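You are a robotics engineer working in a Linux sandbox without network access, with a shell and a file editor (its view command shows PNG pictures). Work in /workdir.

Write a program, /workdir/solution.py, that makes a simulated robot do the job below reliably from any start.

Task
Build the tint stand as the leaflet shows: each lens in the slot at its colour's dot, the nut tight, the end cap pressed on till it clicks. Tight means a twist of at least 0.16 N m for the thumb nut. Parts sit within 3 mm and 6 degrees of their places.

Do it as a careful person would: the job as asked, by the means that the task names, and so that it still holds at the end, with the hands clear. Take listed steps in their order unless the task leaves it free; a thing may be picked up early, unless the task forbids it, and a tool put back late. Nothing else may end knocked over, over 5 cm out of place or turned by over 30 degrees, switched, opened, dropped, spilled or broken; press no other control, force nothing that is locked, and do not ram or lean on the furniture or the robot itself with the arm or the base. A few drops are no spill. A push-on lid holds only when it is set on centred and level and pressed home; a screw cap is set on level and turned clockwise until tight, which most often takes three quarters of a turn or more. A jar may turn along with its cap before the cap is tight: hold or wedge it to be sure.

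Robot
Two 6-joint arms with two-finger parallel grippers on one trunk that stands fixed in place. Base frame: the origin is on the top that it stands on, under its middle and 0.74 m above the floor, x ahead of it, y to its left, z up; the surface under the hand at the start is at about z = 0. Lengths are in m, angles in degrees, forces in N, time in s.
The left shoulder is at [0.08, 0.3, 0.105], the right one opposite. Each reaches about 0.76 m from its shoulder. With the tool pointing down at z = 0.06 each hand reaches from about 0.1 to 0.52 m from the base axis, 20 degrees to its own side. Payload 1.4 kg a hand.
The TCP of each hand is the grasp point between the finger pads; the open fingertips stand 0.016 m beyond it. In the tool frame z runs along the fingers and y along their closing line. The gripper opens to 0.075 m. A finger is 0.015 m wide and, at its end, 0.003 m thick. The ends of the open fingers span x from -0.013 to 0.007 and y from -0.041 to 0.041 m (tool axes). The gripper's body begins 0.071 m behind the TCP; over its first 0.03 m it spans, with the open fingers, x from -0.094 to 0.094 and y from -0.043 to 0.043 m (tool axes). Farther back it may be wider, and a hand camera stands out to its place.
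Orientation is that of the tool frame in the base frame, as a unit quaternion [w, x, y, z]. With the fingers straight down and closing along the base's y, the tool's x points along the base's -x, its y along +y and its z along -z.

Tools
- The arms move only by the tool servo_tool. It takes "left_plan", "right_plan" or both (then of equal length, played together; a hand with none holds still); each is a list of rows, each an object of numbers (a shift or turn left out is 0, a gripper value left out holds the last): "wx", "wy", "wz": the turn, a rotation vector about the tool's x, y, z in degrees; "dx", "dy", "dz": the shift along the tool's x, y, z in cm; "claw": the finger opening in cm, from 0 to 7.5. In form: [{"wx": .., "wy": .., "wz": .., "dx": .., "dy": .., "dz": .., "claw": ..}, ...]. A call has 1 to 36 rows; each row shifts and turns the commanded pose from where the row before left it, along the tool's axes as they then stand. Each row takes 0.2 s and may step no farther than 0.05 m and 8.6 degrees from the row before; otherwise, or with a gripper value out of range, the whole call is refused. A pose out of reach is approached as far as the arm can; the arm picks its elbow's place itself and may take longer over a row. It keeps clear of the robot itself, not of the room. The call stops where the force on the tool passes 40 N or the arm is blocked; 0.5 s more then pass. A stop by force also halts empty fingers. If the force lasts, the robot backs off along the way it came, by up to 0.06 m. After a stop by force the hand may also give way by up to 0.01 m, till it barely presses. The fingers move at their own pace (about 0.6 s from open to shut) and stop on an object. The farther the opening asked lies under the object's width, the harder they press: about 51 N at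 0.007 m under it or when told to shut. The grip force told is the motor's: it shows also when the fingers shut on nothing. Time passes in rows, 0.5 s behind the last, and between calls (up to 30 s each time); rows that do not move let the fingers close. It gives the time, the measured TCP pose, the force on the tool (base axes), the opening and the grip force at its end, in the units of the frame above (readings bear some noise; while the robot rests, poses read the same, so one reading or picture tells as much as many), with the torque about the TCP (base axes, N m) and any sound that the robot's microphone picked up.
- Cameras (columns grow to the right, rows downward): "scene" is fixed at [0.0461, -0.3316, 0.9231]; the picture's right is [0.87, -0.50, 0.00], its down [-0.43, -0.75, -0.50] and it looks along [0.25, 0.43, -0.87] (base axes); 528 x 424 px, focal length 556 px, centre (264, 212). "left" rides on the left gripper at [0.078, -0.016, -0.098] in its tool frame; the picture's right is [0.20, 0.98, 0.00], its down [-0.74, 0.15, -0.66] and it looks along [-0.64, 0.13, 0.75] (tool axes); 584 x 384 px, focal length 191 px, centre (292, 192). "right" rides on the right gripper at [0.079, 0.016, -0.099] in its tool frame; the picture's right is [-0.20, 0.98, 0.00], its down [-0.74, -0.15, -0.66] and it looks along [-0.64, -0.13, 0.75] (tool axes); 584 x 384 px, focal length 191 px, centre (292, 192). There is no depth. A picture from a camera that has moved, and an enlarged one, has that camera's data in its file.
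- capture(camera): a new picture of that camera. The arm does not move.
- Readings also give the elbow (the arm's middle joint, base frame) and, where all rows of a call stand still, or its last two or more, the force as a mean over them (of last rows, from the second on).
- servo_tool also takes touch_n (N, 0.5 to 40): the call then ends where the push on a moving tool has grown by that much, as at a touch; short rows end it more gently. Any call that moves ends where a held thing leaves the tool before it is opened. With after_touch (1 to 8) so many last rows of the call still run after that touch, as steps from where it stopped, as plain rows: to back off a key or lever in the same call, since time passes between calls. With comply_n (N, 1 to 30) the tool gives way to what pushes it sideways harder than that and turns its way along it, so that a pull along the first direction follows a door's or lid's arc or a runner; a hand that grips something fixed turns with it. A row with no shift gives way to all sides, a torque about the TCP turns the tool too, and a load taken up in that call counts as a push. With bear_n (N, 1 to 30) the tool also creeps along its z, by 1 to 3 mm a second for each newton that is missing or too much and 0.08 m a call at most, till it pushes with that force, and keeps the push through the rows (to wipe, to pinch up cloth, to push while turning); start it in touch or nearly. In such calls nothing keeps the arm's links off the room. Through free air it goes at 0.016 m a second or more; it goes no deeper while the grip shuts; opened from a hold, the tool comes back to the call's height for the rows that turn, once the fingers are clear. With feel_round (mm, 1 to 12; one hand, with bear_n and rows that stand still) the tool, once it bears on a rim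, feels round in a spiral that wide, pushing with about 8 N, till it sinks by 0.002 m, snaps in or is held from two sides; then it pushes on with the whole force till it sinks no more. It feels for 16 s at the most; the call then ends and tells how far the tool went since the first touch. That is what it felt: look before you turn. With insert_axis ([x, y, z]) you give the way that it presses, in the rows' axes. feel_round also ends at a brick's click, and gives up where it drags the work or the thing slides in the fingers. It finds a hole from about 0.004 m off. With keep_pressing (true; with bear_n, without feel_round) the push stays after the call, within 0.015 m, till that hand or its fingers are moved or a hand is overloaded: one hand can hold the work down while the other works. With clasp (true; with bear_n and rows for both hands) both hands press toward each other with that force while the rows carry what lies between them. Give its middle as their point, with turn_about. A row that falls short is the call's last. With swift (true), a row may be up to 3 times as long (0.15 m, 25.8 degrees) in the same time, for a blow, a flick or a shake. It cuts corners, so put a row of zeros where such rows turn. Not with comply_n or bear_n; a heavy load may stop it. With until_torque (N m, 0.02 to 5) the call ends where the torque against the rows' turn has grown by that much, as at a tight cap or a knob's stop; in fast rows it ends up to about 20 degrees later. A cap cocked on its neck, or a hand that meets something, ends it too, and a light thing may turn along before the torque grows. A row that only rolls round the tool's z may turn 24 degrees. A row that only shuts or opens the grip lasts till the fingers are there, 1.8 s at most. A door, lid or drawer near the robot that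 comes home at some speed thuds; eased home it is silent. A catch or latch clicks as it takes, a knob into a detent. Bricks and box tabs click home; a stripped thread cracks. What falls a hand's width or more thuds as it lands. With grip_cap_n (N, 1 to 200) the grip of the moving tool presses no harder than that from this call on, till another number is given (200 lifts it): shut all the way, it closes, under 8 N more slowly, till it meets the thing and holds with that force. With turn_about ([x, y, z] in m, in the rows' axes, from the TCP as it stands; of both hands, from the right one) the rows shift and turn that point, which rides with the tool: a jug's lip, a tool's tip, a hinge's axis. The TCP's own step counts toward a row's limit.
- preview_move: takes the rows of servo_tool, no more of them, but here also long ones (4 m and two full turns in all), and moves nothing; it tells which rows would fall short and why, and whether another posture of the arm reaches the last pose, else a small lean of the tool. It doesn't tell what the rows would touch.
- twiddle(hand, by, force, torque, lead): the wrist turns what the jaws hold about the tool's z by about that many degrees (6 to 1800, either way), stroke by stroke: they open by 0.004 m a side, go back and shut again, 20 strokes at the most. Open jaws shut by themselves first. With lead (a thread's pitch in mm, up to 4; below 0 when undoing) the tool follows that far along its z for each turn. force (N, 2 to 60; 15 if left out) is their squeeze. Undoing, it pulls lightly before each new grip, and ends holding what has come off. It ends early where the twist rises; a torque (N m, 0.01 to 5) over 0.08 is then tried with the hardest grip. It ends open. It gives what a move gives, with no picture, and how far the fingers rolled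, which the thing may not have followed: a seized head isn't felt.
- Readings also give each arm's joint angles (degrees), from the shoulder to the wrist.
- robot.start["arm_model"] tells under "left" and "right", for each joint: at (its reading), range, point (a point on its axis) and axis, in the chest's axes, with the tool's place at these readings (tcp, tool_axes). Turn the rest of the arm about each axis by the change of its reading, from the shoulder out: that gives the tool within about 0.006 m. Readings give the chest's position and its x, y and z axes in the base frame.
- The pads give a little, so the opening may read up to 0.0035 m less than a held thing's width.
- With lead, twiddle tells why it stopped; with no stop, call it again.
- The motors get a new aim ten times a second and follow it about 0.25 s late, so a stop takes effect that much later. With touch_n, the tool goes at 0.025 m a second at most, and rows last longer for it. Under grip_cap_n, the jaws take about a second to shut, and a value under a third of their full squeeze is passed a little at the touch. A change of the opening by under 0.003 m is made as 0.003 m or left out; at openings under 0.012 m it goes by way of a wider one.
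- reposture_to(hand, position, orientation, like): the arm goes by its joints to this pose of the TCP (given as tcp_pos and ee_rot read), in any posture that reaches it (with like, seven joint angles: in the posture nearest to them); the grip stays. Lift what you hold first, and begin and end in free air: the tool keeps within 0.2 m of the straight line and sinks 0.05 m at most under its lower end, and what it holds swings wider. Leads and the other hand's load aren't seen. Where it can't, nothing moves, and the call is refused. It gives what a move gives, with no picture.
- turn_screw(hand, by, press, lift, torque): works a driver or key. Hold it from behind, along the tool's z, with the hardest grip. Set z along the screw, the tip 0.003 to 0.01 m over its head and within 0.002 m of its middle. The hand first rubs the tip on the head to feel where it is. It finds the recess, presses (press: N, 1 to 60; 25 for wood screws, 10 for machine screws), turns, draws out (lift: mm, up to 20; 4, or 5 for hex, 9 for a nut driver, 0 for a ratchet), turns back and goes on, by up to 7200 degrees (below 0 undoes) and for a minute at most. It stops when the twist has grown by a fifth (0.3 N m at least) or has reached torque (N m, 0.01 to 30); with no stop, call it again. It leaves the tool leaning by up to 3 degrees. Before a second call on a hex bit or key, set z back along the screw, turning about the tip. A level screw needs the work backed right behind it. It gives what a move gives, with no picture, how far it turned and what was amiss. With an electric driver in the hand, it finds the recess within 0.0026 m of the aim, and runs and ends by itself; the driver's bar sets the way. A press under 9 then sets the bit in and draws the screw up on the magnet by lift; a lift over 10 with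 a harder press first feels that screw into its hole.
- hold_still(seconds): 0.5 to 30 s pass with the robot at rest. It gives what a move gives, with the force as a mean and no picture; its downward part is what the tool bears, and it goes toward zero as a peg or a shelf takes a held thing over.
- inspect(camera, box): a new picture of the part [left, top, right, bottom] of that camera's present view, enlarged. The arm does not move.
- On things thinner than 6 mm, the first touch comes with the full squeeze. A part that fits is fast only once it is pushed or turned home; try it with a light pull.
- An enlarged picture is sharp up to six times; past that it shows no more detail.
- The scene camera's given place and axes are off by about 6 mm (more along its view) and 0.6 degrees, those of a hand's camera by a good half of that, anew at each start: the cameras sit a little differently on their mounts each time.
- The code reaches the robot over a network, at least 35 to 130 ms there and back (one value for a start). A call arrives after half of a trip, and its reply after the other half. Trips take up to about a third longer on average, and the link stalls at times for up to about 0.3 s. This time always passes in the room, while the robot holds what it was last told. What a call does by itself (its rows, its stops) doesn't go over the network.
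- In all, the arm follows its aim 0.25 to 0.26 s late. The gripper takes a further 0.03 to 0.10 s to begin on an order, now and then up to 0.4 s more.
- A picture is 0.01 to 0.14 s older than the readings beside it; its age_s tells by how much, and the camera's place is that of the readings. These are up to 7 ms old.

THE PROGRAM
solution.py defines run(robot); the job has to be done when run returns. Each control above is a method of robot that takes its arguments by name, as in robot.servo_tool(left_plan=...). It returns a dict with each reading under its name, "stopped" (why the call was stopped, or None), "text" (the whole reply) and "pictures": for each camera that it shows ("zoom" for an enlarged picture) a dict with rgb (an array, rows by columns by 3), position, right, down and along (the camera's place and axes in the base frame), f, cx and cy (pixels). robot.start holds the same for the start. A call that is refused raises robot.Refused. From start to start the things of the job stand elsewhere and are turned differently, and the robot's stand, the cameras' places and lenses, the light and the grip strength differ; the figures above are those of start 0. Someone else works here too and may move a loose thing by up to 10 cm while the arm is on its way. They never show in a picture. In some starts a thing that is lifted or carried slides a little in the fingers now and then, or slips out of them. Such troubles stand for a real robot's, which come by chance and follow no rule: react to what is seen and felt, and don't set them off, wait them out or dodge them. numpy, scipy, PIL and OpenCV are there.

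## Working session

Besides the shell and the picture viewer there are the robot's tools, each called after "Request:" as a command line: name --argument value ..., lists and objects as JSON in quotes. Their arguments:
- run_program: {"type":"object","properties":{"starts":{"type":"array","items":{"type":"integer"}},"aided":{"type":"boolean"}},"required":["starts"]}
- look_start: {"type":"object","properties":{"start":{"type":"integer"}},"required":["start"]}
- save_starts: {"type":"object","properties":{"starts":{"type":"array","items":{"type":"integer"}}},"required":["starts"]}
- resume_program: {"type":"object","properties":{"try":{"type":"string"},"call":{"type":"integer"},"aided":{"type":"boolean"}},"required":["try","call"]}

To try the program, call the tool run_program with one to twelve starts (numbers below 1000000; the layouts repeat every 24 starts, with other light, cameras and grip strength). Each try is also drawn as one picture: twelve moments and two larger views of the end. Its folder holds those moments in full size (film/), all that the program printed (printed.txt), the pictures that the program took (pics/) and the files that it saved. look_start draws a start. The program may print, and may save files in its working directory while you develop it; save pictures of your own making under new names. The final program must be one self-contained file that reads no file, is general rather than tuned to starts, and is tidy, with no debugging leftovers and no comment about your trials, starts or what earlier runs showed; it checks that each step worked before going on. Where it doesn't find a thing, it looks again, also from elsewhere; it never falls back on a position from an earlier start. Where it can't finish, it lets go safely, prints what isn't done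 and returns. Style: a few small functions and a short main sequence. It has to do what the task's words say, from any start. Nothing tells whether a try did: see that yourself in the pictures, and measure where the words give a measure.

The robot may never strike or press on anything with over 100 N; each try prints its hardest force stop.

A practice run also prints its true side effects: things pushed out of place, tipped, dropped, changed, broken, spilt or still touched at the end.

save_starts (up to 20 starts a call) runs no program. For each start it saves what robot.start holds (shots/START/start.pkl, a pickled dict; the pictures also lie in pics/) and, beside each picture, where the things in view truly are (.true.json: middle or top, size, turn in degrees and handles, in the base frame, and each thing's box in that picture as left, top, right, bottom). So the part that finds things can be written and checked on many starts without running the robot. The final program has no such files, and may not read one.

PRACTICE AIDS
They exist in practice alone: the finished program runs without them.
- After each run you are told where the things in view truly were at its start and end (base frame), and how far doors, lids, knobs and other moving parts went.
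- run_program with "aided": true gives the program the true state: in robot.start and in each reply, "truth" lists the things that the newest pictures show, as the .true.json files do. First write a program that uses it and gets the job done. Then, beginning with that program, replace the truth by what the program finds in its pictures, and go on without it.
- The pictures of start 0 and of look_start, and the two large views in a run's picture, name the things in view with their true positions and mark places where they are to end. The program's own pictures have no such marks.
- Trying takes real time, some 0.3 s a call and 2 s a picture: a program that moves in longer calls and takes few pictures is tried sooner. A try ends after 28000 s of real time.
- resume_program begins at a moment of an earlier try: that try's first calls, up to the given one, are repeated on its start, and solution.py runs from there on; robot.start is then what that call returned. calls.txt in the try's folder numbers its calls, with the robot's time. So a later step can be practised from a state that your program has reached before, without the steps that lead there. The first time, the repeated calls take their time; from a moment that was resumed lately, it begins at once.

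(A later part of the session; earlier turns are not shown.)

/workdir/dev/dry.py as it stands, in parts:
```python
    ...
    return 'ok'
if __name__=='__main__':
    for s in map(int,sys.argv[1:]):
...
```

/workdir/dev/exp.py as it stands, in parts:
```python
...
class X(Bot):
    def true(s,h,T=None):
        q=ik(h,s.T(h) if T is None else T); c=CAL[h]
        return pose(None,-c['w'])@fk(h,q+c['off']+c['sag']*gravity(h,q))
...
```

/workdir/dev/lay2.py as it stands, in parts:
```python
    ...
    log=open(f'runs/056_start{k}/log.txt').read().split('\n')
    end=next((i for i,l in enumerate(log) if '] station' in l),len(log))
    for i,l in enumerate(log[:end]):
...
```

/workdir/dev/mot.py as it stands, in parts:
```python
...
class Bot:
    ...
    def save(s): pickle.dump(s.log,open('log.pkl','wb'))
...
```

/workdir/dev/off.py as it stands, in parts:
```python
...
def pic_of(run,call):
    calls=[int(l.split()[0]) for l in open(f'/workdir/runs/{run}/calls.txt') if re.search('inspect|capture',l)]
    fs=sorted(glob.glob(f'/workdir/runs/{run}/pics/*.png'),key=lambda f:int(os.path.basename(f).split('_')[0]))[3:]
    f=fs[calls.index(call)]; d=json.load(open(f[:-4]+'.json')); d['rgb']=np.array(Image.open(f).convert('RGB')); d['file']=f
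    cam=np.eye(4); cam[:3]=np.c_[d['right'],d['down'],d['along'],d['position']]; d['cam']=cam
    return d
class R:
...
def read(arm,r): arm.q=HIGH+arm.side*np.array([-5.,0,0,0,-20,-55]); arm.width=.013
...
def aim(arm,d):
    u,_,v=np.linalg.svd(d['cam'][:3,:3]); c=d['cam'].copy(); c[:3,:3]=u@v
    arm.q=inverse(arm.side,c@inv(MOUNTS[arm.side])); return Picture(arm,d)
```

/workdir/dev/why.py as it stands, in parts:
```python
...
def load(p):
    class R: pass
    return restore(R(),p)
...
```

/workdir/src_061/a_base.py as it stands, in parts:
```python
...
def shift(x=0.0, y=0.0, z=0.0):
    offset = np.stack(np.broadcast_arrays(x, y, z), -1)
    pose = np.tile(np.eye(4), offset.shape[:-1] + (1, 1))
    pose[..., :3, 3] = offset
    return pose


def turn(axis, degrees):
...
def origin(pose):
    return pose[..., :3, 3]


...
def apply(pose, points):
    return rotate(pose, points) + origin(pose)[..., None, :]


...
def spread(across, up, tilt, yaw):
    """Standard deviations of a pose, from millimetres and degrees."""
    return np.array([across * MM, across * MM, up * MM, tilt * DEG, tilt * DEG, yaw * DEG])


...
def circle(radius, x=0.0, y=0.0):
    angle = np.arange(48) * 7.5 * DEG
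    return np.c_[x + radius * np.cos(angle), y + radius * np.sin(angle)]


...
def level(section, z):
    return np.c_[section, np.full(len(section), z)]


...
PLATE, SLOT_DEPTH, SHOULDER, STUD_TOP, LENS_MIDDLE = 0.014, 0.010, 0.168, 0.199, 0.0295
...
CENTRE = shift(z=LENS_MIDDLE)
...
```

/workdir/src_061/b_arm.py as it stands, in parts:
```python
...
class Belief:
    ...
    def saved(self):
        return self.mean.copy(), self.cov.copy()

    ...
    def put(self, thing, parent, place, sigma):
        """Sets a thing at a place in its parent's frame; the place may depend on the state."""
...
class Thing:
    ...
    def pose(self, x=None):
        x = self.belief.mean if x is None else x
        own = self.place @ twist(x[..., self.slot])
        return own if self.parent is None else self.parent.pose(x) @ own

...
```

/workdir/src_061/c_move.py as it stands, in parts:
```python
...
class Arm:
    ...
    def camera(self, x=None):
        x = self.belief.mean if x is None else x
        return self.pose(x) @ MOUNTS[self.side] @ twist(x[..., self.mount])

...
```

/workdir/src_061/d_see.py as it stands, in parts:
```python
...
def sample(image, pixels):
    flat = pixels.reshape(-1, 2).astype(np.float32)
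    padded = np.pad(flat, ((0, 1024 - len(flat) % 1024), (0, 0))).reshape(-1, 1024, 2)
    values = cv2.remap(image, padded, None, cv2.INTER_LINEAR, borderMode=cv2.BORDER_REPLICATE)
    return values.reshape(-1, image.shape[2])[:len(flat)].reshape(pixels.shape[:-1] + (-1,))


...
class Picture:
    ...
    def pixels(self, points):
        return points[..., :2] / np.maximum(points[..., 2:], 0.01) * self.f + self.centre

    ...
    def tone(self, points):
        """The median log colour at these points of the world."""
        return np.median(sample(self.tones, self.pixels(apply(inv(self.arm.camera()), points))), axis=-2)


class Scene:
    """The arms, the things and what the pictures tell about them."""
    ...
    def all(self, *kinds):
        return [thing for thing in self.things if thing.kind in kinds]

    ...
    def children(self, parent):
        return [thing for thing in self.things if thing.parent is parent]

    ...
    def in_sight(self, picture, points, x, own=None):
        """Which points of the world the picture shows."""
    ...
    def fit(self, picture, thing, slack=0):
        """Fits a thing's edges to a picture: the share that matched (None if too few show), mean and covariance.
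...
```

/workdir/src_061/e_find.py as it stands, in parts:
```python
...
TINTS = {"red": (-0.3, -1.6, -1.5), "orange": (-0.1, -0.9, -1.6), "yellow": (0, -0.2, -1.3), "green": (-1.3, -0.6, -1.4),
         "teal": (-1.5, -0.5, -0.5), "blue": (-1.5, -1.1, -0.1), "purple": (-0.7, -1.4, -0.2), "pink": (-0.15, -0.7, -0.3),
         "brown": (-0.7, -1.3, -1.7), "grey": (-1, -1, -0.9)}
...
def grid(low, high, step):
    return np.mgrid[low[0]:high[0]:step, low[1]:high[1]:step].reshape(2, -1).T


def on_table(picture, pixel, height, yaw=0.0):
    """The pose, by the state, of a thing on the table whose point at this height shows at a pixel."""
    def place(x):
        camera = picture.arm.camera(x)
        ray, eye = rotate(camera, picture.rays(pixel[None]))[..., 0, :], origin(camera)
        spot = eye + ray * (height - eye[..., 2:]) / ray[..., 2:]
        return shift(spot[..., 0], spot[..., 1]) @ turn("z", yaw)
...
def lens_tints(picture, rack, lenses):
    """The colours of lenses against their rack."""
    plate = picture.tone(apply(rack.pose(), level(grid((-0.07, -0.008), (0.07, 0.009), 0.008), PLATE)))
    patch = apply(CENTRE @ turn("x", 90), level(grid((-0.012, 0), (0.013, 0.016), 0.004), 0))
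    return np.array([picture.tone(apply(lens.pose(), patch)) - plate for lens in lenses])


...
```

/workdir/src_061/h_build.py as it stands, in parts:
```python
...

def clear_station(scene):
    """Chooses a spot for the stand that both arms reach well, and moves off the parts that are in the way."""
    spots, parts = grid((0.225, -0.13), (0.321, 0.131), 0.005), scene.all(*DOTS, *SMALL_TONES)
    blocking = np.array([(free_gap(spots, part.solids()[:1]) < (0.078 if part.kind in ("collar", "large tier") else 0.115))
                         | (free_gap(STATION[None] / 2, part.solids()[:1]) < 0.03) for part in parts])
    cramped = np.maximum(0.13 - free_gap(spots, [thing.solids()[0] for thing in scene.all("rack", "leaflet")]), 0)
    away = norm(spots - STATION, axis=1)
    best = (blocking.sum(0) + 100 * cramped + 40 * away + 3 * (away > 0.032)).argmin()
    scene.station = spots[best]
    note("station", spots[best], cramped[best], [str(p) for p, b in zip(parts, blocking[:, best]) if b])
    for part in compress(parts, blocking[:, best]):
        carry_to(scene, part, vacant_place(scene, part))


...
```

View /workdir/runs/061_start76/film.png

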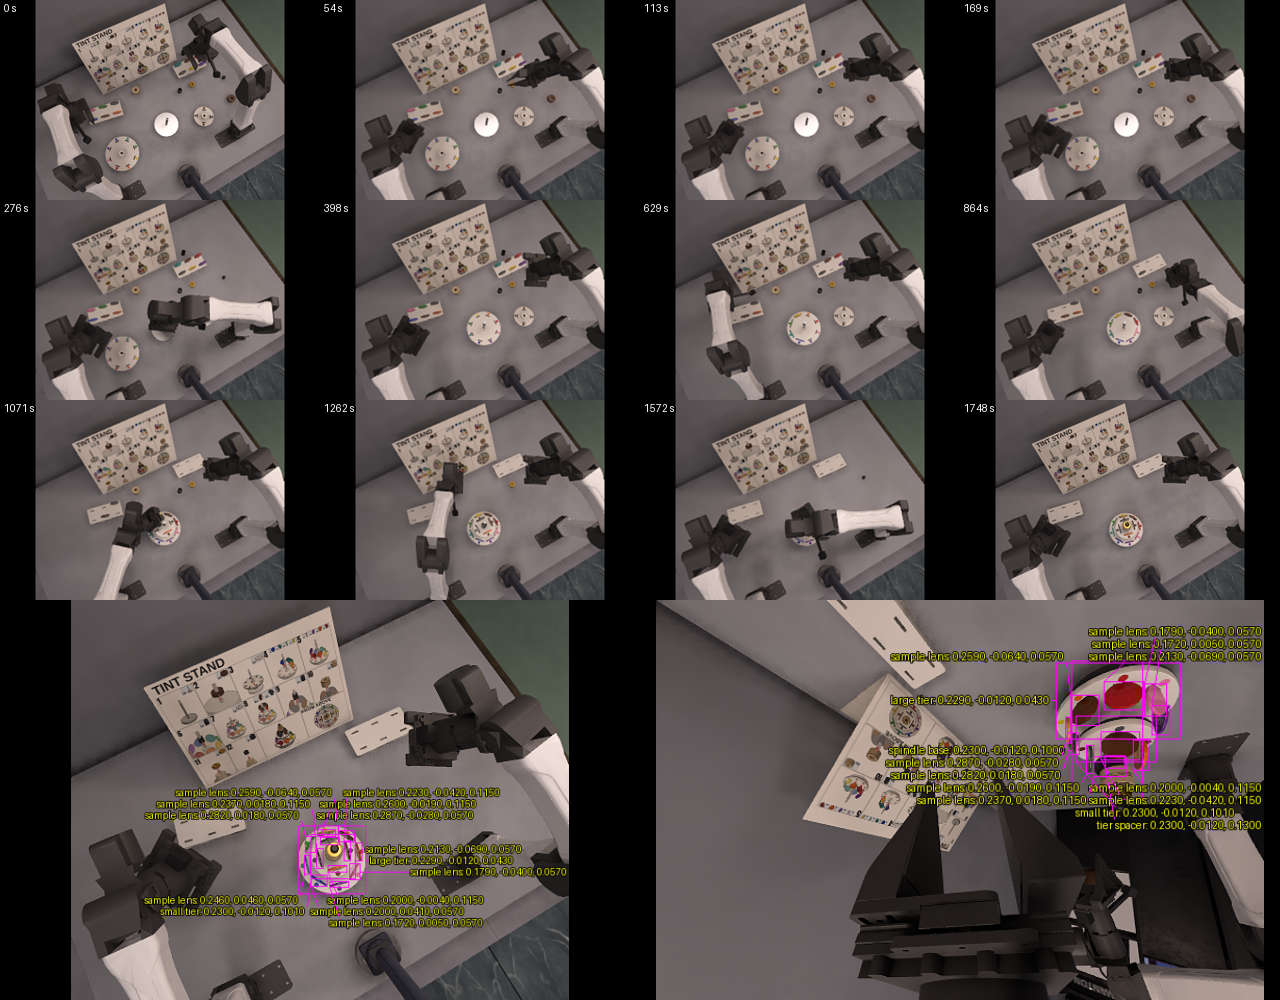

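```bash
cd /workdir && cat runs/061_start76/printed.txt | head -5; ls runs/061_start76/pics | wc -l; ls runs/061_start76/pics | head -70 | tr '\n' ' '; echo; grep -n "rack" runs/061_start76/log.txt | head -20; echo; grep -n "rack" runs/061_start77/log.txt | head -20; cat dev/off.py; ls shots | tr '\n' ' '; python3 -c "
import json,glob
f=sorted(glob.glob('shots/4/pics/*scene*.true.json')+glob.glob('shots/4/*scene*.true.json'))
print(f); print(json.dumps(json.load(open(f[0])))[:1500])"
```

```text
The tint stand is built.
752
000_left.json 000_left.png 000_right.json 000_right.png 000_scene.json 000_scene.png 005_zoom.json 005_zoom.png 007_zoom.json 007_zoom.png 012_zoom.json 012_zoom.png 014_zoom.json 014_zoom.png 019_left.json 019_left.png 020_zoom.json 020_zoom.png 021_zoom.json 021_zoom.png 022_zoom.json 022_zoom.png 023_zoom.json 023_zoom.png 024_zoom.json 024_zoom.png 025_zoom.json 025_zoom.png 026_zoom.json 026_zoom.png 028_zoom.json 028_zoom.png 029_zoom.json 029_zoom.png 030_zoom.json 030_zoom.png 031_zoom.json 031_zoom.png 032_zoom.json 032_zoom.png 033_zoom.json 033_zoom.png 034_zoom.json 034_zoom.png 035_zoom.json 035_zoom.png 043_right.json 043_right.png 044_zoom.json 044_zoom.png 045_zoom.json 045_zoom.png 046_zoom.json 046_zoom.png 047_zoom.json 047_zoom.png 048_zoom.json 048_zoom.png 049_zoom.json 049_zoom.png 050_zoom.json 050_zoom.png 051_zoom.json 051_zoom.png 052_zoom.json 052_zoom.png 053_zoom.json 053_zoom.png 055_zoom.json 055_zoom.png 
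9:[20 28s]   fit left rack 0.89 [-2.3  6.  -0.  -0.1 -0.  -0.5] [ 0.4387  0.2088 -0.    ] 80
10:[21 28s]   fit left rack 0.14 [ 4.   1.3 -0.  -0.  -0.  -0.8] [ 0.4787 -0.081  -0.    ] 89
11:[22 28s]   fit left rack 0.31 [ -0.8  -7.4  -0.    0.    0.  -11.6] [ 0.2774 -0.0558 -0.    ] 78
66:[39 56s]   fit right rack 0.85 [-0.   0.7 -0.  -0.  -0.  -0.1] [ 0.4434  0.2086 -0.0001] 80
70:[42 56s]   fit right rack 0.13 [-6.1 -7.5  0.  -0.   0.   0.8] [ 0.5045 -0.2516  0.    ] 121
71:[43 56s]   fit right rack 0.13 [ 5.2  0.6 -0.   0.  -0.   0.4] [ 0.4794 -0.0948 -0.    ] 90
105:[56 81s]   fit left rack 0.79 [ 0.1 -0.2 -0.  -0.1  0.   0. ] [ 0.4417  0.2085 -0.0002] 80
107:[58 81s]   fit left rack 0.2 [-0.6  1.7  0.  -0.  -0.  12.4] [0.265  0.3282 0.    ] 172
108:[59 81s]   fit left rack 0.18 [  2.8  -8.9   0.   -0.    0.  -10.5] [ 0.2089 -0.0772  0.    ] 79
123:[66 88s]   fit left rack 0.88 [ 0.2 -0.2 -0.  -0.  -0.   0. ] [ 0.4412  0.2085 -0.0002] 80
125:[68 88s]   fit left rack 0.12 [ 2.7  3.4 -0.  -0.  -0.  -0.7] [ 0.4816 -0.0823 -0.    ] 89
157:[78 105s]   fit left rack 0.09 [  4.1 -15.   -0.   -0.   -0.    3.2] [ 0.3955  0.2637 -0.    ] 73
158:[79 105s]   fit left rack 0.07 [-1.7 13.   0.  -0.  -0.   0.2] [0.5296 0.277  0.    ] 120
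180:[90 125s]   fit right rack 0.85 [-3.9  4.4 -0.1 -0.1 -0.  -0.9] [ 0.4706 -0.2739 -0.0001] 89
196:[97 131s]   fit right rack 0.85 [ 0.1  0.1  0.  -0.  -0.   0. ] [ 0.4461  0.214  -0.0002] 80
197:[98 131s]   fit right rack 0.88 [-0.1 -0.3 -0.  -0.   0.   0. ] [ 0.4706 -0.2742 -0.0001] 89
212:[106 146s]   fit right rack 0.92 [ 0.  0. -0.  0. -0.  0.] [ 0.4712 -0.2735 -0.0001] 89
310:[253 409s]   fit left rack 0.83 [-0.1  0.1 -0.   0.  -0.  -0. ] [ 0.4464  0.215  -0.0002] 80
312:[256 411s]   fit left rack 0.73 [ 0.   0.1  0.   0.  -0.   0. ] [ 0.4463  0.2151 -0.0002] 80
341:[282 460s]   fit right rack 0.86 [-0.   0.1 -0.   0.  -0.  -0. ] [ 0.4711 -0.2731 -0.0002] 89

9:[20 28s]   fit left rack 0.94 [ 3.3 11.3 -0.  -0.1 -0.  -0.3] [ 0.4637  0.1483 -0.    ] 90
10:[21 28s]   fit left rack None [-0. -0.  0.  0.  0.  0.] [0.325 0.185 0.   ] 110
11:[22 28s]   fit left rack 0.14 [ 2.4  1.  -0.   0.   0.  -0.3] [ 0.469  -0.1276 -0.    ] 90
73:[40 56s]   fit right rack 0.81 [-1.  -0.4 -0.  -0.  -0.   0. ] [ 0.4686  0.1474 -0.0001] 90
97:[53 80s]   fit left rack 0.84 [-0.  -0.5 -0.  -0.   0.   0. ] [ 0.4725  0.1432 -0.0001] 90
99:[55 80s]   fit left rack 0.08 [ 5.1 14.1  0.   0.   0.  -0.6] [0.2526 0.3398 0.    ] 9
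100:[56 80s]   fit left rack 0.17 [ 6.  -5.1 -0.   0.  -0.  -1.7] [ 0.4851 -0.069  -0.    ] 88
127:[65 88s]   fit left rack 0.89 [ 0.1 -0.2 -0.  -0.   0.  -0. ] [ 0.4723  0.1425 -0.0002] 90
129:[67 88s]   fit left rack 0.15 [ 6.4  3.7  0.   0.   0.  -0.5] [ 0.4763 -0.1336  0.    ] 89
155:[76 104s]   fit left rack 0.05 [ -1.6 -13.   -0.   -0.   -0.   -2.5] [ 0.4975  0.3212 -0.    ] 78
156:[77 104s]   fit left rack 0.14 [-3.6 -0.1 -0.  -0.  -0.  -2.5] [ 0.217   0.3031 -0.    ] 28
184:[89 125s]   fit right rack 0.89 [ 0.7  4.4 -0.  -0.1  0.   0.8] [ 0.4608 -0.4016 -0.    ] 121
199:[96 131s]   fit right rack 0.83 [ 0.1  0.1  0.  -0.  -0.   0. ] [ 0.4722  0.1413 -0.0002] 90
214:[104 145s]   fit right rack 0.89 [-0.1 -0.1 -0.  -0.   0.  -0. ] [ 0.4614 -0.4017 -0.0001] 121
347:[276 445s]   fit right rack 0.81 [ 0.3  0.4 -0.   0.  -0.  -0. ] [ 0.4595 -0.402  -0.0001] 121
349:[279 447s]   fit right rack 0.79 [ 0. -0. -0.  0.  0.  0.] [ 0.4595 -0.402  -0.0001] 121
382:[304 495s]   fit right rack 0.76 [-0.1  0.1 -0.   0.   0.  -0. ] [ 0.4595 -0.4021 -0.0001] 121
384:[307 497s]   fit right rack 0.74 [-0.  0. -0.  0.  0. -0.] [ 0.4594 -0.4021 -0.0001] 121
416:[335 543s]   fit left rack 0.85 [ 0.   0.2 -0.1  0.   0.  -0. ] [ 0.4717  0.1406 -0.0004] 90
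418:[339 547s]   fit left rack 0.87 [ 0.  0. -0. -0. -0. -0.] [ 0.4716  0.1406 -0.0004] 90
"""offline pictures"""
import sys,os,glob,json,re; sys.path.insert(0,'/workdir/dev')
os.environ['OMP_NUM_THREADS']='1'
import tint; from tint import *
from PIL import Image
np.set_printoptions(precision=3,suppress=True,linewidth=200)
tint.note=lambda *a:None
def pic_of(run,call):
    calls=[int(l.split()[0]) for l in open(f'/workdir/runs/{run}/calls.txt') if re.search('inspect|capture',l)]
    fs=sorted(glob.glob(f'/workdir/runs/{run}/pics/*.png'),key=lambda f:int(os.path.basename(f).split('_')[0]))[3:]
    f=fs[calls.index(call)]; d=json.load(open(f[:-4]+'.json')); d['rgb']=np.array(Image.open(f).convert('RGB')); d['file']=f
    cam=np.eye(4); cam[:3]=np.c_[d['right'],d['down'],d['along'],d['position']]; d['cam']=cam
    return d
class R:
    start=None
def read(arm,r): arm.q=HIGH+arm.side*np.array([-5.,0,0,0,-20,-55]); arm.width=.013
Arm.read=read
def aim(arm,d):
    u,_,v=np.linalg.svd(d['cam'][:3,:3]); c=d['cam'].copy(); c[:3,:3]=u@v
    arm.q=inverse(arm.side,c@inv(MOUNTS[arm.side])); return Picture(arm,d)
0 1 10 11 12 13 14 15 16 17 18 19 2 20 21 22 23 3 4 5 6 7 8 9 ['shots/4/pics/000_scene.true.json']
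{"time_s": 0.0, "things": [{"name": "spindle base", "centre": [0.253, -0.028, 0.1], "size": [0.12, 0.12, 0.199], "yaw": -26.0, "tilt": 0, "foot_top_z": [0.0, 0.199], "box": [256, 189, 310, 279]}, {"name": "foot collar", "centre": [0.208, -0.376, 0.007], "size": [0.04, 0.04, 0.014], "yaw": 92.0, "tilt": 0, "foot_top_z": [0.0, 0.014], "box": [350, 169, 366, 183]}, {"name": "sample lens", "centre": [0.48, -0.341, 0.031], "size": [0.042, 0.004, 0.05], "yaw": -93.0, "tilt": 0, "foot_top_z": [0.006, 0.057], "box": [254, 138, 263, 154]}, {"name": "sample lens", "centre": [0.413, 0.153, 0.031], "size": [0.042, 0.004, 0.05], "yaw": -101.0, "tilt": 0, "foot_top_z": [0.006, 0.057], "box": [168, 268, 184, 286]}, {"name": "sample lens", "centre": [0.435, -0.281, 0.031], "size": [0.042, 0.004, 0.05], "yaw": -93.0, "tilt": 0, "foot_top_z": [0.006, 0.057], "box": [259, 155, 268, 171]}, {"name": "sample lens", "centre": [0.471, 0.2, 0.031], "size": [0.042, 0.004, 0.05], "yaw": -101.0, "tilt": 0, "foot_top_z": [0.006, 0.057], "box": [132, 280, 142, 292]}, {"name": "sample lens", "centre": [0.485, -0.225, 0.031], "size": [0.042, 0.004, 0.05], "yaw": -93.0, "tilt": 0, "foot_top_z": [0.006, 0.057], "box": [231, 161, 241, 177]}, {"name": "sample lens", "centre": [0.436, 0.266, 0.031], "size": [0.042, 0.004, 0.05], "yaw": -101.0, "tilt": 0, "foot_top_z": [0.006, 0.057], "box": [125, 301, 143, 321]}, {"name": "sample lens", "centre": [0.432, -0.339, 0.031], "size": [0.042, 0.004, 0.05], "yaw": -93.0
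```

```bash
cd /workdir && ls runs | tr '\n' ' ' | cut -c1-3000; echo; cat > /tmp/m.py <<'EOF'
import sys; sys.path.insert(0,'/workdir/dev')
from off import *
ims=[pic_of('061_start77',c)['rgb'] for c in (20,40,53,65,89,96,104,276,335)]
ims=[cv2.resize(i,(438,288),interpolation=cv2.INTER_AREA) for i in ims]
Image.fromarray(np.vstack([np.hstack(ims[k:k+3]) for k in (0,3,6)])).save('/tmp/m1.png')
EOF
python3 /tmp/m.py
```

```text
002_start1 003_start1 004_start0 005_start0 006_start9 007_start11 008_start11 009_start11 010_start11 011_start0 011_start2 011_start8 011_start9 012_start11 013_start1 014_start11 015_start11 016_start11 017_start11 018_start11 019_start11 020_start11 021_start11 022_start11 023_start11 024_start11 024_start3 025_start11 025_start3 026_start11 027_start11 028_start11 029_start11 030_start11 031_start0 031_start1 031_start10 031_start11 031_start2 031_start3 031_start4 031_start5 031_start6 031_start7 031_start8 031_start9 032_start10 032_start11 032_start9 033_start11 034_start11 035_start11 036_start11 037_start0 037_start8 037_start9 038_start8 038_start9 039_start9 040_start11 041_start11 042_start11 043_start11 044_start11 045_start11 046_start11 047_start11 048_start11 049_start0 049_start1 049_start2 049_start3 049_start4 049_start5 050_start0 050_start2 050_start3 050_start4 050_start6 050_start7 050_start8 050_start9 051_start3 052_start3 053_start1 053_start10 053_start3 053_start5 054_start24 054_start25 054_start27 054_start28 055_start48 055_start49 055_start50 055_start51 055_start52 055_start53 055_start54 055_start55 055_start56 055_start57 055_start58 055_start59 056_start12 056_start13 056_start14 056_start15 056_start16 056_start17 056_start18 056_start19 056_start20 056_start21 056_start22 056_start23 057_start17 059_start17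 059_start20 059_start22 060_start36 060_start37 060_start38 060_start39 060_start40 060_start41 060_start42 060_start43 060_start44 060_start45 060_start46 060_start47 061_start65 061_start68 061_start70 061_start72 061_start73 061_start74 061_start75 061_start76 061_start77 061_start78 
```

View /tmp/m1.png

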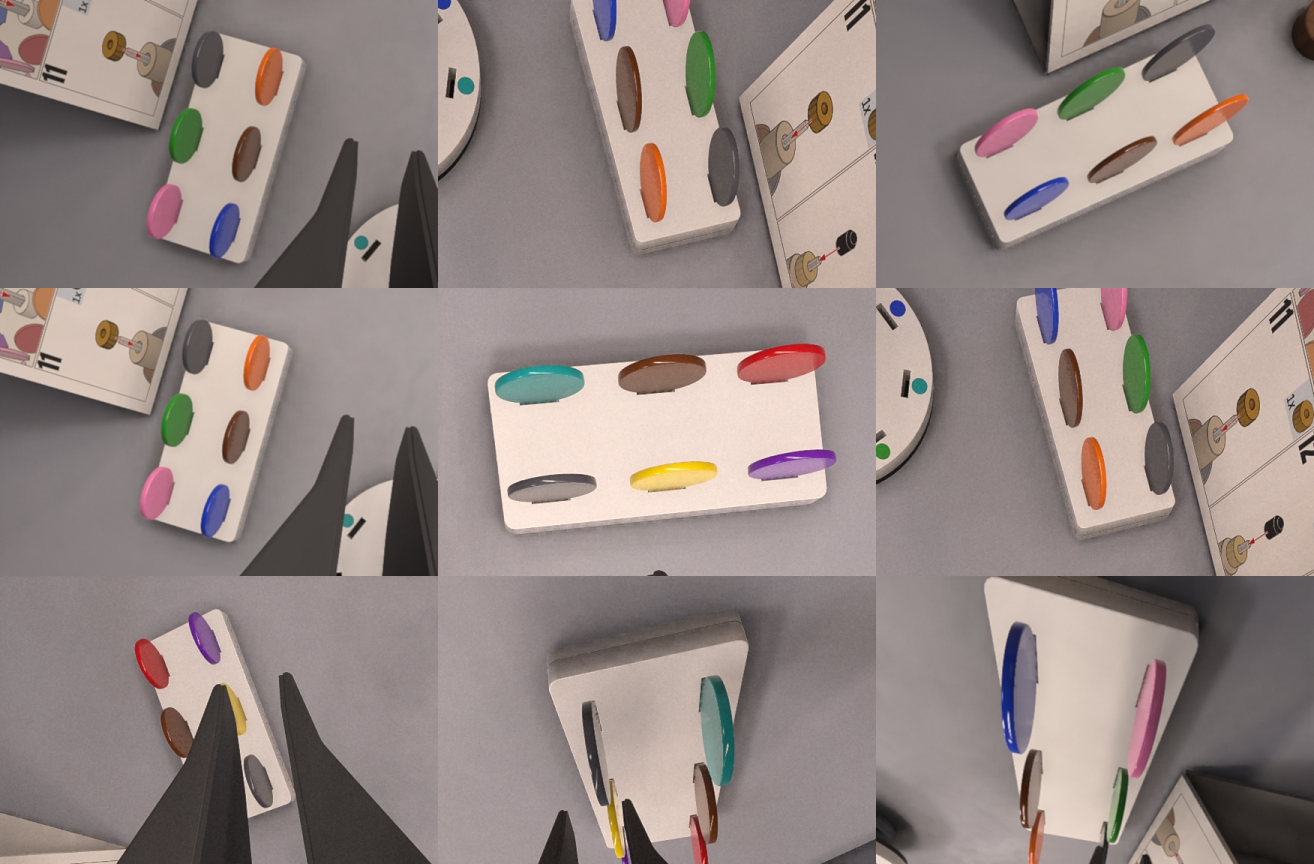

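```bash
cd /workdir && cat > dev/tints.py <<'EOF'
"""collects per-view lens tints from saved runs"""
import sys,pickle; sys.path.insert(0,'/workdir/dev')
from off import *
def views(run):
    for line in open(f'/workdir/runs/{run}/log.txt'):
        if '] station' in line or 'clear_station' in line: return
        m=re.match(r'\[(\d+) \S+\s+fit (\w+) rack ([\d.]+) \[.*?\] \[(.*?)\] (-?\d+)',line)
        if m and float(m[3])>0.55: yield int(m[1]),m[2],np.array(m[4].split(),float),float(m[5])
def one(run):
    out=[]
    for call,name,pos,yaw in views(run):
        scene=Scene(R()); arm=scene.arms[name=='right']; d=pic_of(run,call); pic=aim(arm,d)
        rack=scene.all('rack')[0]
        # start from the picture's middle: it was zoomed on the rack
        best=None
        for tr in range(3):
            before=scene.belief.saved()
            scene.belief.put(rack,None,shift(*pos[:2])@turn('z',yaw),spread(4,0.2,0.1,2))
            if tr: scene.belief.put(rack,None,on_table(pic,pic.size/2.,0.02,yaw),spread(6,0.2,0.1,3))
            q,x,P=scene.fit(pic,rack)
            if q and (best is None or q>best[0]): best=(q,x,P,rack.place.copy())
            scene.belief.mean,scene.belief.cov=before
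            if q and q>0.7: break
        if best is None or best[0]<0.6: out.append((call,name,pos,yaw,None)); continue
        q,scene.belief.mean,scene.belief.cov,rack.place=best
        out.append((call,name,pos,yaw,(q,scene.belief.mean.copy(),rack.place.copy())))
    return out
if __name__=='__main__':
    for run in sys.argv[1:]:
        r=one(run); pickle.dump(r,open(f'/tmp/tv_{run}.pkl','wb')); print(run,[v[4] and round(v[4][0],2) for v in r],flush=True)
EOF
ls -d runs/06[01]* runs/05[56]* | xargs -n1 basename > /tmp/runs.txt; time (cat /tmp/runs.txt | xargs -n 12 -P 2 python3 dev/tints.py) 2>&1 | sed 's/np.float64//g' | tail -50
```

```text
055_start48 []
055_start49 []
055_start50 []
055_start51 []
055_start52 []
055_start53 []
055_start54 []
055_start55 []
055_start56 []
055_start57 []
055_start58 []
055_start59 []
060_start36 [(0.89), (0.84), (0.86), (0.97), (0.88), (0.9)]
056_start12 [(0.91), (0.89), (0.83), (0.9), (0.82), None, (0.84)]
056_start13 [(0.87), (0.93), (0.76), (0.92), (0.89)]
060_start37 [(0.84), (0.86), (0.89), (0.73), (0.93), (0.86), (0.89)]
060_start38 [(0.86), (0.85), (0.93), (0.86), (0.84), None]
056_start14 [(0.84), (0.86), (0.95), (0.89), (0.89), (0.61)]
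056_start15 [(0.86), (0.9), (0.87), (0.82), (0.84)]
060_start39 [(0.87), (0.84), (0.88), (0.84), (0.84), (0.82), (0.82)]
056_start16 [(0.91), (0.74), (0.86), (0.82), (0.91), (0.85)]
056_start17 []
060_start40 [(0.84), (0.94), (0.82), (0.83), (0.81), (0.81), (0.87), (0.93)]
056_start18 [(0.91), (0.77), (0.91), (0.85), (0.9), (0.94)]
060_start41 [(0.86), (0.82), (0.82)]
056_start19 [(0.87), (0.93), (0.84), (0.88), (0.82)]
060_start42 [(0.9), (0.89), (0.89), (0.91), (0.9), (0.9), (0.88)]
056_start20 [(0.89), (0.93), (0.91), (0.91), (0.9)]
060_start43 [(0.83), (0.88), (0.94), (0.89), (0.84), (0.79), (0.91)]
056_start21 [(0.94), (0.87), (0.79), (0.92), (0.93), (0.91), (0.84), (0.92), (0.9)]
056_start22 [(0.82), (0.87), (0.85), (0.85), (0.89)]
060_start44 [(0.91), (0.89), (0.86), (0.91), (0.92), (0.87), (0.87), (0.9), (0.85), (0.9), None, (0.85)]
056_start23 [(0.86), (0.87), (0.81), (0.88), (0.8), (0.92)]
060_start45 [(0.67), (0.91), (0.92), (0.8), (0.78), (0.83), (0.89), (0.92), (0.91), (0.81)]
061_start65 [(0.9), (0.84), (0.82), (0.84), (0.86), (0.84), (0.82), (0.82), (0.87)]
060_start46 [(0.78), (0.8), (0.85), (0.78), (0.78), (0.75), (0.82)]
061_start68 [(0.85), (0.9), (0.84), (0.85), (0.95), (0.88), (0.88), (0.83), (0.87)]
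061_start70 [(0.76), (0.89), (0.89), (0.78), (0.78), (0.83), (0.9)]
060_start47 [(0.77), (0.87), (0.89), (0.79), (0.9), (0.89), (0.85)]
061_start72 [(0.82), (0.88), (0.87), (0.8), (0.81), (0.85), (0.9), (0.88)]
061_start73 [(0.89), (0.9), (0.8), (0.9), (0.93), (0.88), (0.91), (0.91)]
061_start74 [(0.85), (0.88), (0.89), (0.85), (0.83), (0.79), (0.88)]
061_start75 [(0.89), (0.86), (0.89), (0.88), (0.91), (0.84), (0.92)]
061_start76 [(0.91), (0.79), (0.82), (0.9), (0.87), (0.67), (0.93), (0.64)]
061_start77 [(0.94), (0.83), (0.88), (0.93), (0.9), (0.82), (0.93)]
061_start78 [(0.85), (0.87), (0.89), (0.89), (0.8)]
real	0m54.713s
user	1m28.760s
sys	0m0.829s
```

```bash
cd /workdir && cat > dev/tints2.py <<'EOF'
import sys,pickle; sys.path.insert(0,'/workdir/dev')
from off import *
A=['red','brown','teal','purple','yellow','grey']; B=['grey','green','pink','orange','brown','blue']
PATS=[A,A[::-1],B,B[::-1]]
def load(run):
    for call,name,pos,yaw,v in pickle.load(open(f'/tmp/tv_{run}.pkl','rb')):
        if v is None or v[0]<0.65: continue
        scene=Scene(R()); arm=scene.arms[name=='right']; pic=aim(arm,pic_of(run,call)); rack=scene.all('rack')[0]
        scene.belief.put(rack,None,v[2],np.zeros(6)); scene.belief.mean=v[1]
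        yield call,pos,scene,pic,rack
if __name__=='__main__':
    rows=[]
    for run in open('/tmp/runs.txt').read().split():
        for call,pos,scene,pic,rack in load(run):
            lenses=scene.children(rack); old=lens_tints(pic,rack,lenses); x=scene.belief.mean
            counted=[scene.in_sight(pic, apply(l.pose(), [[0, 0, 0.051]]), x, l).all() for l in lenses]
            pts=apply(rack.pose(), level(grid((-0.07, -0.008), (0.07, 0.009), 0.008), PLATE+1e-3)); pv=scene.in_sight(pic,pts,x,rack)
            plate=pic.tone(pts[pv]) if pv.any() else np.full(3,np.nan)
            patch=apply(CENTRE @ turn("x", 90), level(grid((-0.012, 0), (0.013, 0.016), 0.004), 0))
            new,vis,face=[],[],[]
            for l in lenses:
                eye=origin(inv(l.pose())@pic.arm.camera()); p=apply(l.pose(),patch+[0,np.sign(eye[1])*0.002,0]); s=scene.in_sight(pic,p,x,l)
                new.append(pic.tone(p[s])-plate if s.any() else np.full(3,np.nan)); vis.append(s.mean()); face.append(abs(eye[1])/norm(eye-[0,0,.03]))
            new=np.array(new)
            cost=[np.nansum(norm(new-np.array([TINTS[c] for c in pat]),axis=1)*(np.array(vis)>0.5)) for pat in PATS]
            pat=PATS[int(np.argmin(cost))]
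            for k in range(6): rows.append(dict(run=run,call=call,pos=pos,colour=pat[k],pat=int(np.argmin(cost)),k=k,old=old[k],counted=counted[k],new=new[k],vis=vis[k],face=face[k],pv=pv.mean(),plate=plate,margin=np.diff(np.sort(cost))[0]))
    pickle.dump(rows,open('/tmp/rows.pkl','wb'))
    for r in rows:
        if r['run'] in('061_start76','061_start77') and r['counted'] and norm(r['old']-TINTS[r['colour']])>0.7: print(r['run'],r['call'],r['colour'],r['old'],r['new'],round(r['vis'],2),round(r['pv'],2))
    for c in TINTS:
        t=np.array([r['new'] for r in rows if r['colour']==c and r['vis']>0.5 and r['pv']>0.2])
        print(c,len(t),TINTS[c],'median',np.median(t,0),'std',t.std(0),'hue std',(t-t.mean(1,keepdims=True)).std(0))
EOF
time python3 dev/tints2.py
```

```text
061_start76 20 green [-0.821 -0.479 -0.843] [-0.815 -0.488 -0.834] 1.0 1.0
061_start76 20 orange [-0.26  -0.582 -0.72 ] [-0.296 -0.545 -0.667] 1.0 1.0
061_start76 20 brown [-0.526 -0.62  -0.656] [-0.508 -0.587 -0.626] 1.0 1.0
061_start76 20 blue [-0.668 -0.604 -0.196] [-0.632 -0.576 -0.207] 1.0 1.0
061_start76 39 blue [-0.497 -0.499 -0.49 ] [-0.491 -0.493 -0.484] 1.0 0.89
061_start76 39 brown [-0.492 -0.285 -0.5  ] [-0.481 -0.292 -0.489] 1.0 0.89
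061_start76 39 green [-0.415 -0.551 -0.609] [-0.247 -0.295 -0.309] 1.0 0.89
061_start76 56 orange [-0.21  -0.593 -0.785] [-0.217 -0.54  -0.698] 1.0 1.0
061_start76 56 brown [-0.559 -0.688 -0.739] [-0.533 -0.644 -0.696] 1.0 1.0
061_start76 56 blue [-0.767 -0.692 -0.238] [-0.724 -0.668 -0.242] 1.0 1.0
061_start76 66 green [-0.788 -0.46  -0.809] [-0.784 -0.468 -0.803] 1.0 1.0
061_start76 66 orange [-0.248 -0.547 -0.683] [-0.263 -0.525 -0.64 ] 1.0 1.0
061_start76 66 brown [-0.493 -0.591 -0.632] [-0.48  -0.564 -0.595] 1.0 1.0
061_start76 66 blue [-0.671 -0.609 -0.181] [-0.607 -0.564 -0.21 ] 1.0 1.0
061_start76 90 red [-0.279 -0.911 -0.904] [-0.287 -0.896 -0.893] 1.0 1.0
061_start76 90 brown [-0.612 -0.806 -0.899] [-0.615 -0.803 -0.89 ] 1.0 1.0
061_start76 90 purple [-0.46  -0.642 -0.294] [-0.45  -0.618 -0.298] 1.0 1.0
061_start76 90 grey [-0.515 -0.525 -0.5  ] [-0.499 -0.504 -0.493] 1.0 1.0
061_start76 97 blue [-0.517 -0.519 -0.51 ] [-0.512 -0.512 -0.503] 1.0 1.0
061_start76 97 brown [-0.503 -0.302 -0.509] [-0.493 -0.3   -0.496] 1.0 1.0
061_start76 97 green [-0.397 -0.516 -0.563] [-0.258 -0.301 -0.32 ] 1.0 1.0
061_start76 98 brown [0.558 0.299 0.135] [-0.712 -0.954 -1.082] 1.0 0.22
061_start76 98 teal [0.182 0.737 0.702] [-1.082 -0.532 -0.528] 1.0 0.22
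061_start76 98 grey [0.4   0.356 0.33 ] [-0.779 -0.799 -0.779] 0.29 0.22
061_start77 20 orange [-0.118 -0.584 -0.907] [-0.118 -0.548 -0.813] 1.0 0.83
061_start77 20 brown [-0.641 -0.832 -0.915] [-0.588 -0.745 -0.817] 1.0 0.83
061_start77 40 orange [-0.092 -0.551 -0.905] [-0.091 -0.508 -0.76 ] 1.0 0.81
061_start77 40 brown [-0.6   -0.805 -0.88 ] [-0.523 -0.657 -0.716] 1.0 0.81
061_start77 53 green [-0.747 -0.379 -0.759] [-0.741 -0.385 -0.751] 1.0 1.0
061_start77 53 orange [-0.064 -0.541 -0.801] [-0.039 -0.368 -0.527] 1.0 1.0
061_start77 53 brown [-0.434 -0.541 -0.582] [-0.4   -0.496 -0.535] 1.0 1.0
061_start77 53 blue [-0.624 -0.556 -0.118] [-0.592 -0.532 -0.119] 1.0 1.0
061_start77 65 orange [-0.109 -0.583 -0.912] [-0.115 -0.541 -0.81 ] 1.0 0.83
061_start77 65 brown [-0.635 -0.829 -0.91 ] [-0.592 -0.743 -0.816] 1.0 0.83
061_start77 89 red [-0.182 -0.731 -0.726] [-0.199 -0.716 -0.711] 1.0 1.0
061_start77 89 brown [-0.517 -0.677 -0.758] [-0.512 -0.665 -0.743] 1.0 1.0
061_start77 89 teal [-0.73  -0.325 -0.318] [-0.721 -0.332 -0.322] 1.0 1.0
061_start77 89 purple [-0.329 -0.523 -0.147] [-0.29  -0.434 -0.142] 1.0 1.0
061_start77 89 yellow [ 0.019 -0.055 -0.582] [ 0.018 -0.049 -0.472] 1.0 1.0
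061_start77 89 grey [-0.425 -0.426 -0.402] [-0.362 -0.371 -0.357] 1.0 1.0
061_start77 96 orange [-0.099 -0.559 -0.909] [-0.097 -0.508 -0.763] 1.0 0.81
061_start77 96 brown [-0.596 -0.793 -0.873] [-0.529 -0.661 -0.718] 1.0 0.81
061_start77 104 red [0.865 0.134 0.128] [-0.239 -0.946 -0.935] 1.0 0.33
061_start77 104 brown [0.462 0.226 0.083] [-0.639 -0.864 -0.994] 0.96 0.33
061_start77 104 purple [0.631 0.374 0.843] [-0.445 -0.667 -0.235] 1.0 0.33
061_start77 104 grey [0.479 0.47  0.482] [-0.593 -0.598 -0.571] 1.0 0.33
red 86 (-0.3, -1.6, -1.5) median [-0.254 -0.87  -0.846] std [0.135 0.236 0.224] hue std [0.132 0.072 0.063]
orange 74 (-0.1, -0.9, -1.6) median [-0.028 -0.412 -0.621] std [0.092 0.162 0.276] hue std [0.111 0.015 0.12 ]
yellow 96 (0, -0.2, -1.3) median [-0.048 -0.148 -0.65 ] std [0.125 0.1   0.351] hue std [0.121 0.087 0.198]
green 92 (-1.3, -0.6, -1.4) median [-0.758 -0.389 -0.778] std [0.277 0.151 0.269] hue std [0.072 0.12  0.053]
teal 103 (-1.5, -0.5, -0.5) median [-0.866 -0.422 -0.41 ] std [0.252 0.13  0.127] hue std [0.109 0.052 0.058]
blue 80 (-1.5, -1.1, -0.1) median [-0.564 -0.53  -0.171] std [0.257 0.211 0.173] hue std [0.106 0.053 0.158]
purple 82 (-0.7, -1.4, -0.2) median [-0.407 -0.607 -0.232] std [0.196 0.303 0.177] hue std [0.029 0.121 0.103]
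pink 93 (-0.15, -0.7, -0.3) median [-0.085 -0.458 -0.284] std [0.139 0.165 0.148] hue std [0.063 0.072 0.08 ]
brown 175 (-0.7, -1.3, -1.7) median [-0.52  -0.657 -0.723] std [0.171 0.248 0.281] hue std [0.077 0.038 0.056]
grey 183 (-1, -1, -0.9) median [-0.583 -0.584 -0.565] std [0.234 0.229 0.215] hue std [0.016 0.006 0.018]
real	0m28.544s
user	0m27.402s
sys	0m1.132s
```

```bash
cd /workdir && cat > dev/tints3.py <<'EOF'
"""stores the raw samples of each view"""
import sys,pickle; sys.path.insert(0,'/workdir/dev')
from tints2 import *
MED={'red':(-.25,-.87,-.85),'orange':(-.08,-.5,-.75),'yellow':(-.05,-.15,-.65),'green':(-.76,-.39,-.78),'teal':(-.87,-.42,-.41),'blue':(-.65,-.58,-.17),'purple':(-.41,-.61,-.23),'pink':(-.085,-.46,-.28),'brown':(-.52,-.66,-.72),'grey':(-.58,-.58,-.565)}
hue=lambda t:t-np.mean(t,-1,keepdims=True)
out=[]
for run in open('/tmp/runs.txt').read().split():
    for call,pos,scene,pic,rack in load(run):
        lenses=scene.children(rack); x=scene.belief.mean
        at=lambda p:sample(pic.tones,pic.pixels(apply(inv(pic.arm.camera()),p)))
        pts=apply(rack.pose(), level(grid((-0.07, -0.008), (0.07, 0.009), 0.008), PLATE+1e-3)); pv=scene.in_sight(pic,pts,x,rack)
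        patch=apply(CENTRE @ turn("x", 90), level(grid((-0.012, -0.008), (0.013, 0.016), 0.004), 0))
        L=[]
        for l in lenses:
            eye=origin(inv(l.pose())@pic.arm.camera()); p=apply(l.pose(),patch+[0,np.sign(eye[1])*0.002,0])
            L.append(dict(t=at(p),s=scene.in_sight(pic,p,x,l),face=abs(eye[1])/norm(eye-[0,0,.03]),dist=norm(eye),old=at(apply(l.pose(),patch))))
        plate=np.median(at(pts)[pv],0) if pv.any() else None
        if plate is None: continue
        t=np.array([np.median(l['t'][l['s']],0)-plate if l['s'].mean()>.4 else np.full(3,np.nan) for l in L])
        cost=[np.nansum(norm(hue(t)-hue(np.array([MED[c] for c in pat])),axis=1)) for pat in PATS]
        out.append(dict(run=run,call=call,pos=pos,L=L,plate=plate,pv=pv.mean(),pat=int(np.argmin(cost)),margin=np.diff(np.sort(cost))[0],plates=at(pts),pvs=pv))
pickle.dump(out,open('/tmp/views.pkl','wb'))
print(len(out),sorted(round(v['margin'],2) for v in out)[:15])
EOF
python3 dev/tints3.py; cat > /tmp/pl.py <<'EOF'
import pickle,numpy as np,cv2
V=pickle.load(open('/tmp/views.pkl','rb'))
A=['red','brown','teal','purple','yellow','grey']; B=['grey','green','pink','orange','brown','blue']; PATS=[A,A[::-1],B,B[::-1]]
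C={'red':(0,0,255),'orange':(0,140,255),'yellow':(0,210,220),'green':(0,170,0),'teal':(170,170,0),'blue':(255,0,0),'purple':(200,0,130),'pink':(200,130,255),'brown':(20,60,110),'grey':(110,110,110)}
im=np.full((700,1400,3),255,np.uint8)
for v in V:
    for c,l in zip(PATS[v['pat']],v['L']):
        if l['s'].mean()>.5:
            t=np.median(l['t'][l['s']],0)-v['plate']; a=(t[0]-t[1])/1.414; b=(t[0]+t[1]-2*t[2])/2.45
            cv2.circle(im,(int(350+a*450),int(400-b*400)),4,C[c],-1 if l['face']>.25 else 1)
            cv2.circle(im,(int(750+np.hypot(a,b)*700),int(30-t.mean()*500)),4,C[c],-1 if l['face']>.25 else 1)
cv2.imwrite('/tmp/m2.png',im)
EOF
python3 /tmp/pl.py
```

```text
216 [np.float64(0.0), np.float64(0.21), np.float64(0.22), np.float64(0.22), np.float64(0.25), np.float64(0.32), np.float64(0.32), np.float64(0.35), np.float64(0.39), np.float64(0.4), np.float64(0.4), np.float64(0.4), np.float64(0.42), np.float64(0.43), np.float64(0.5)]
```

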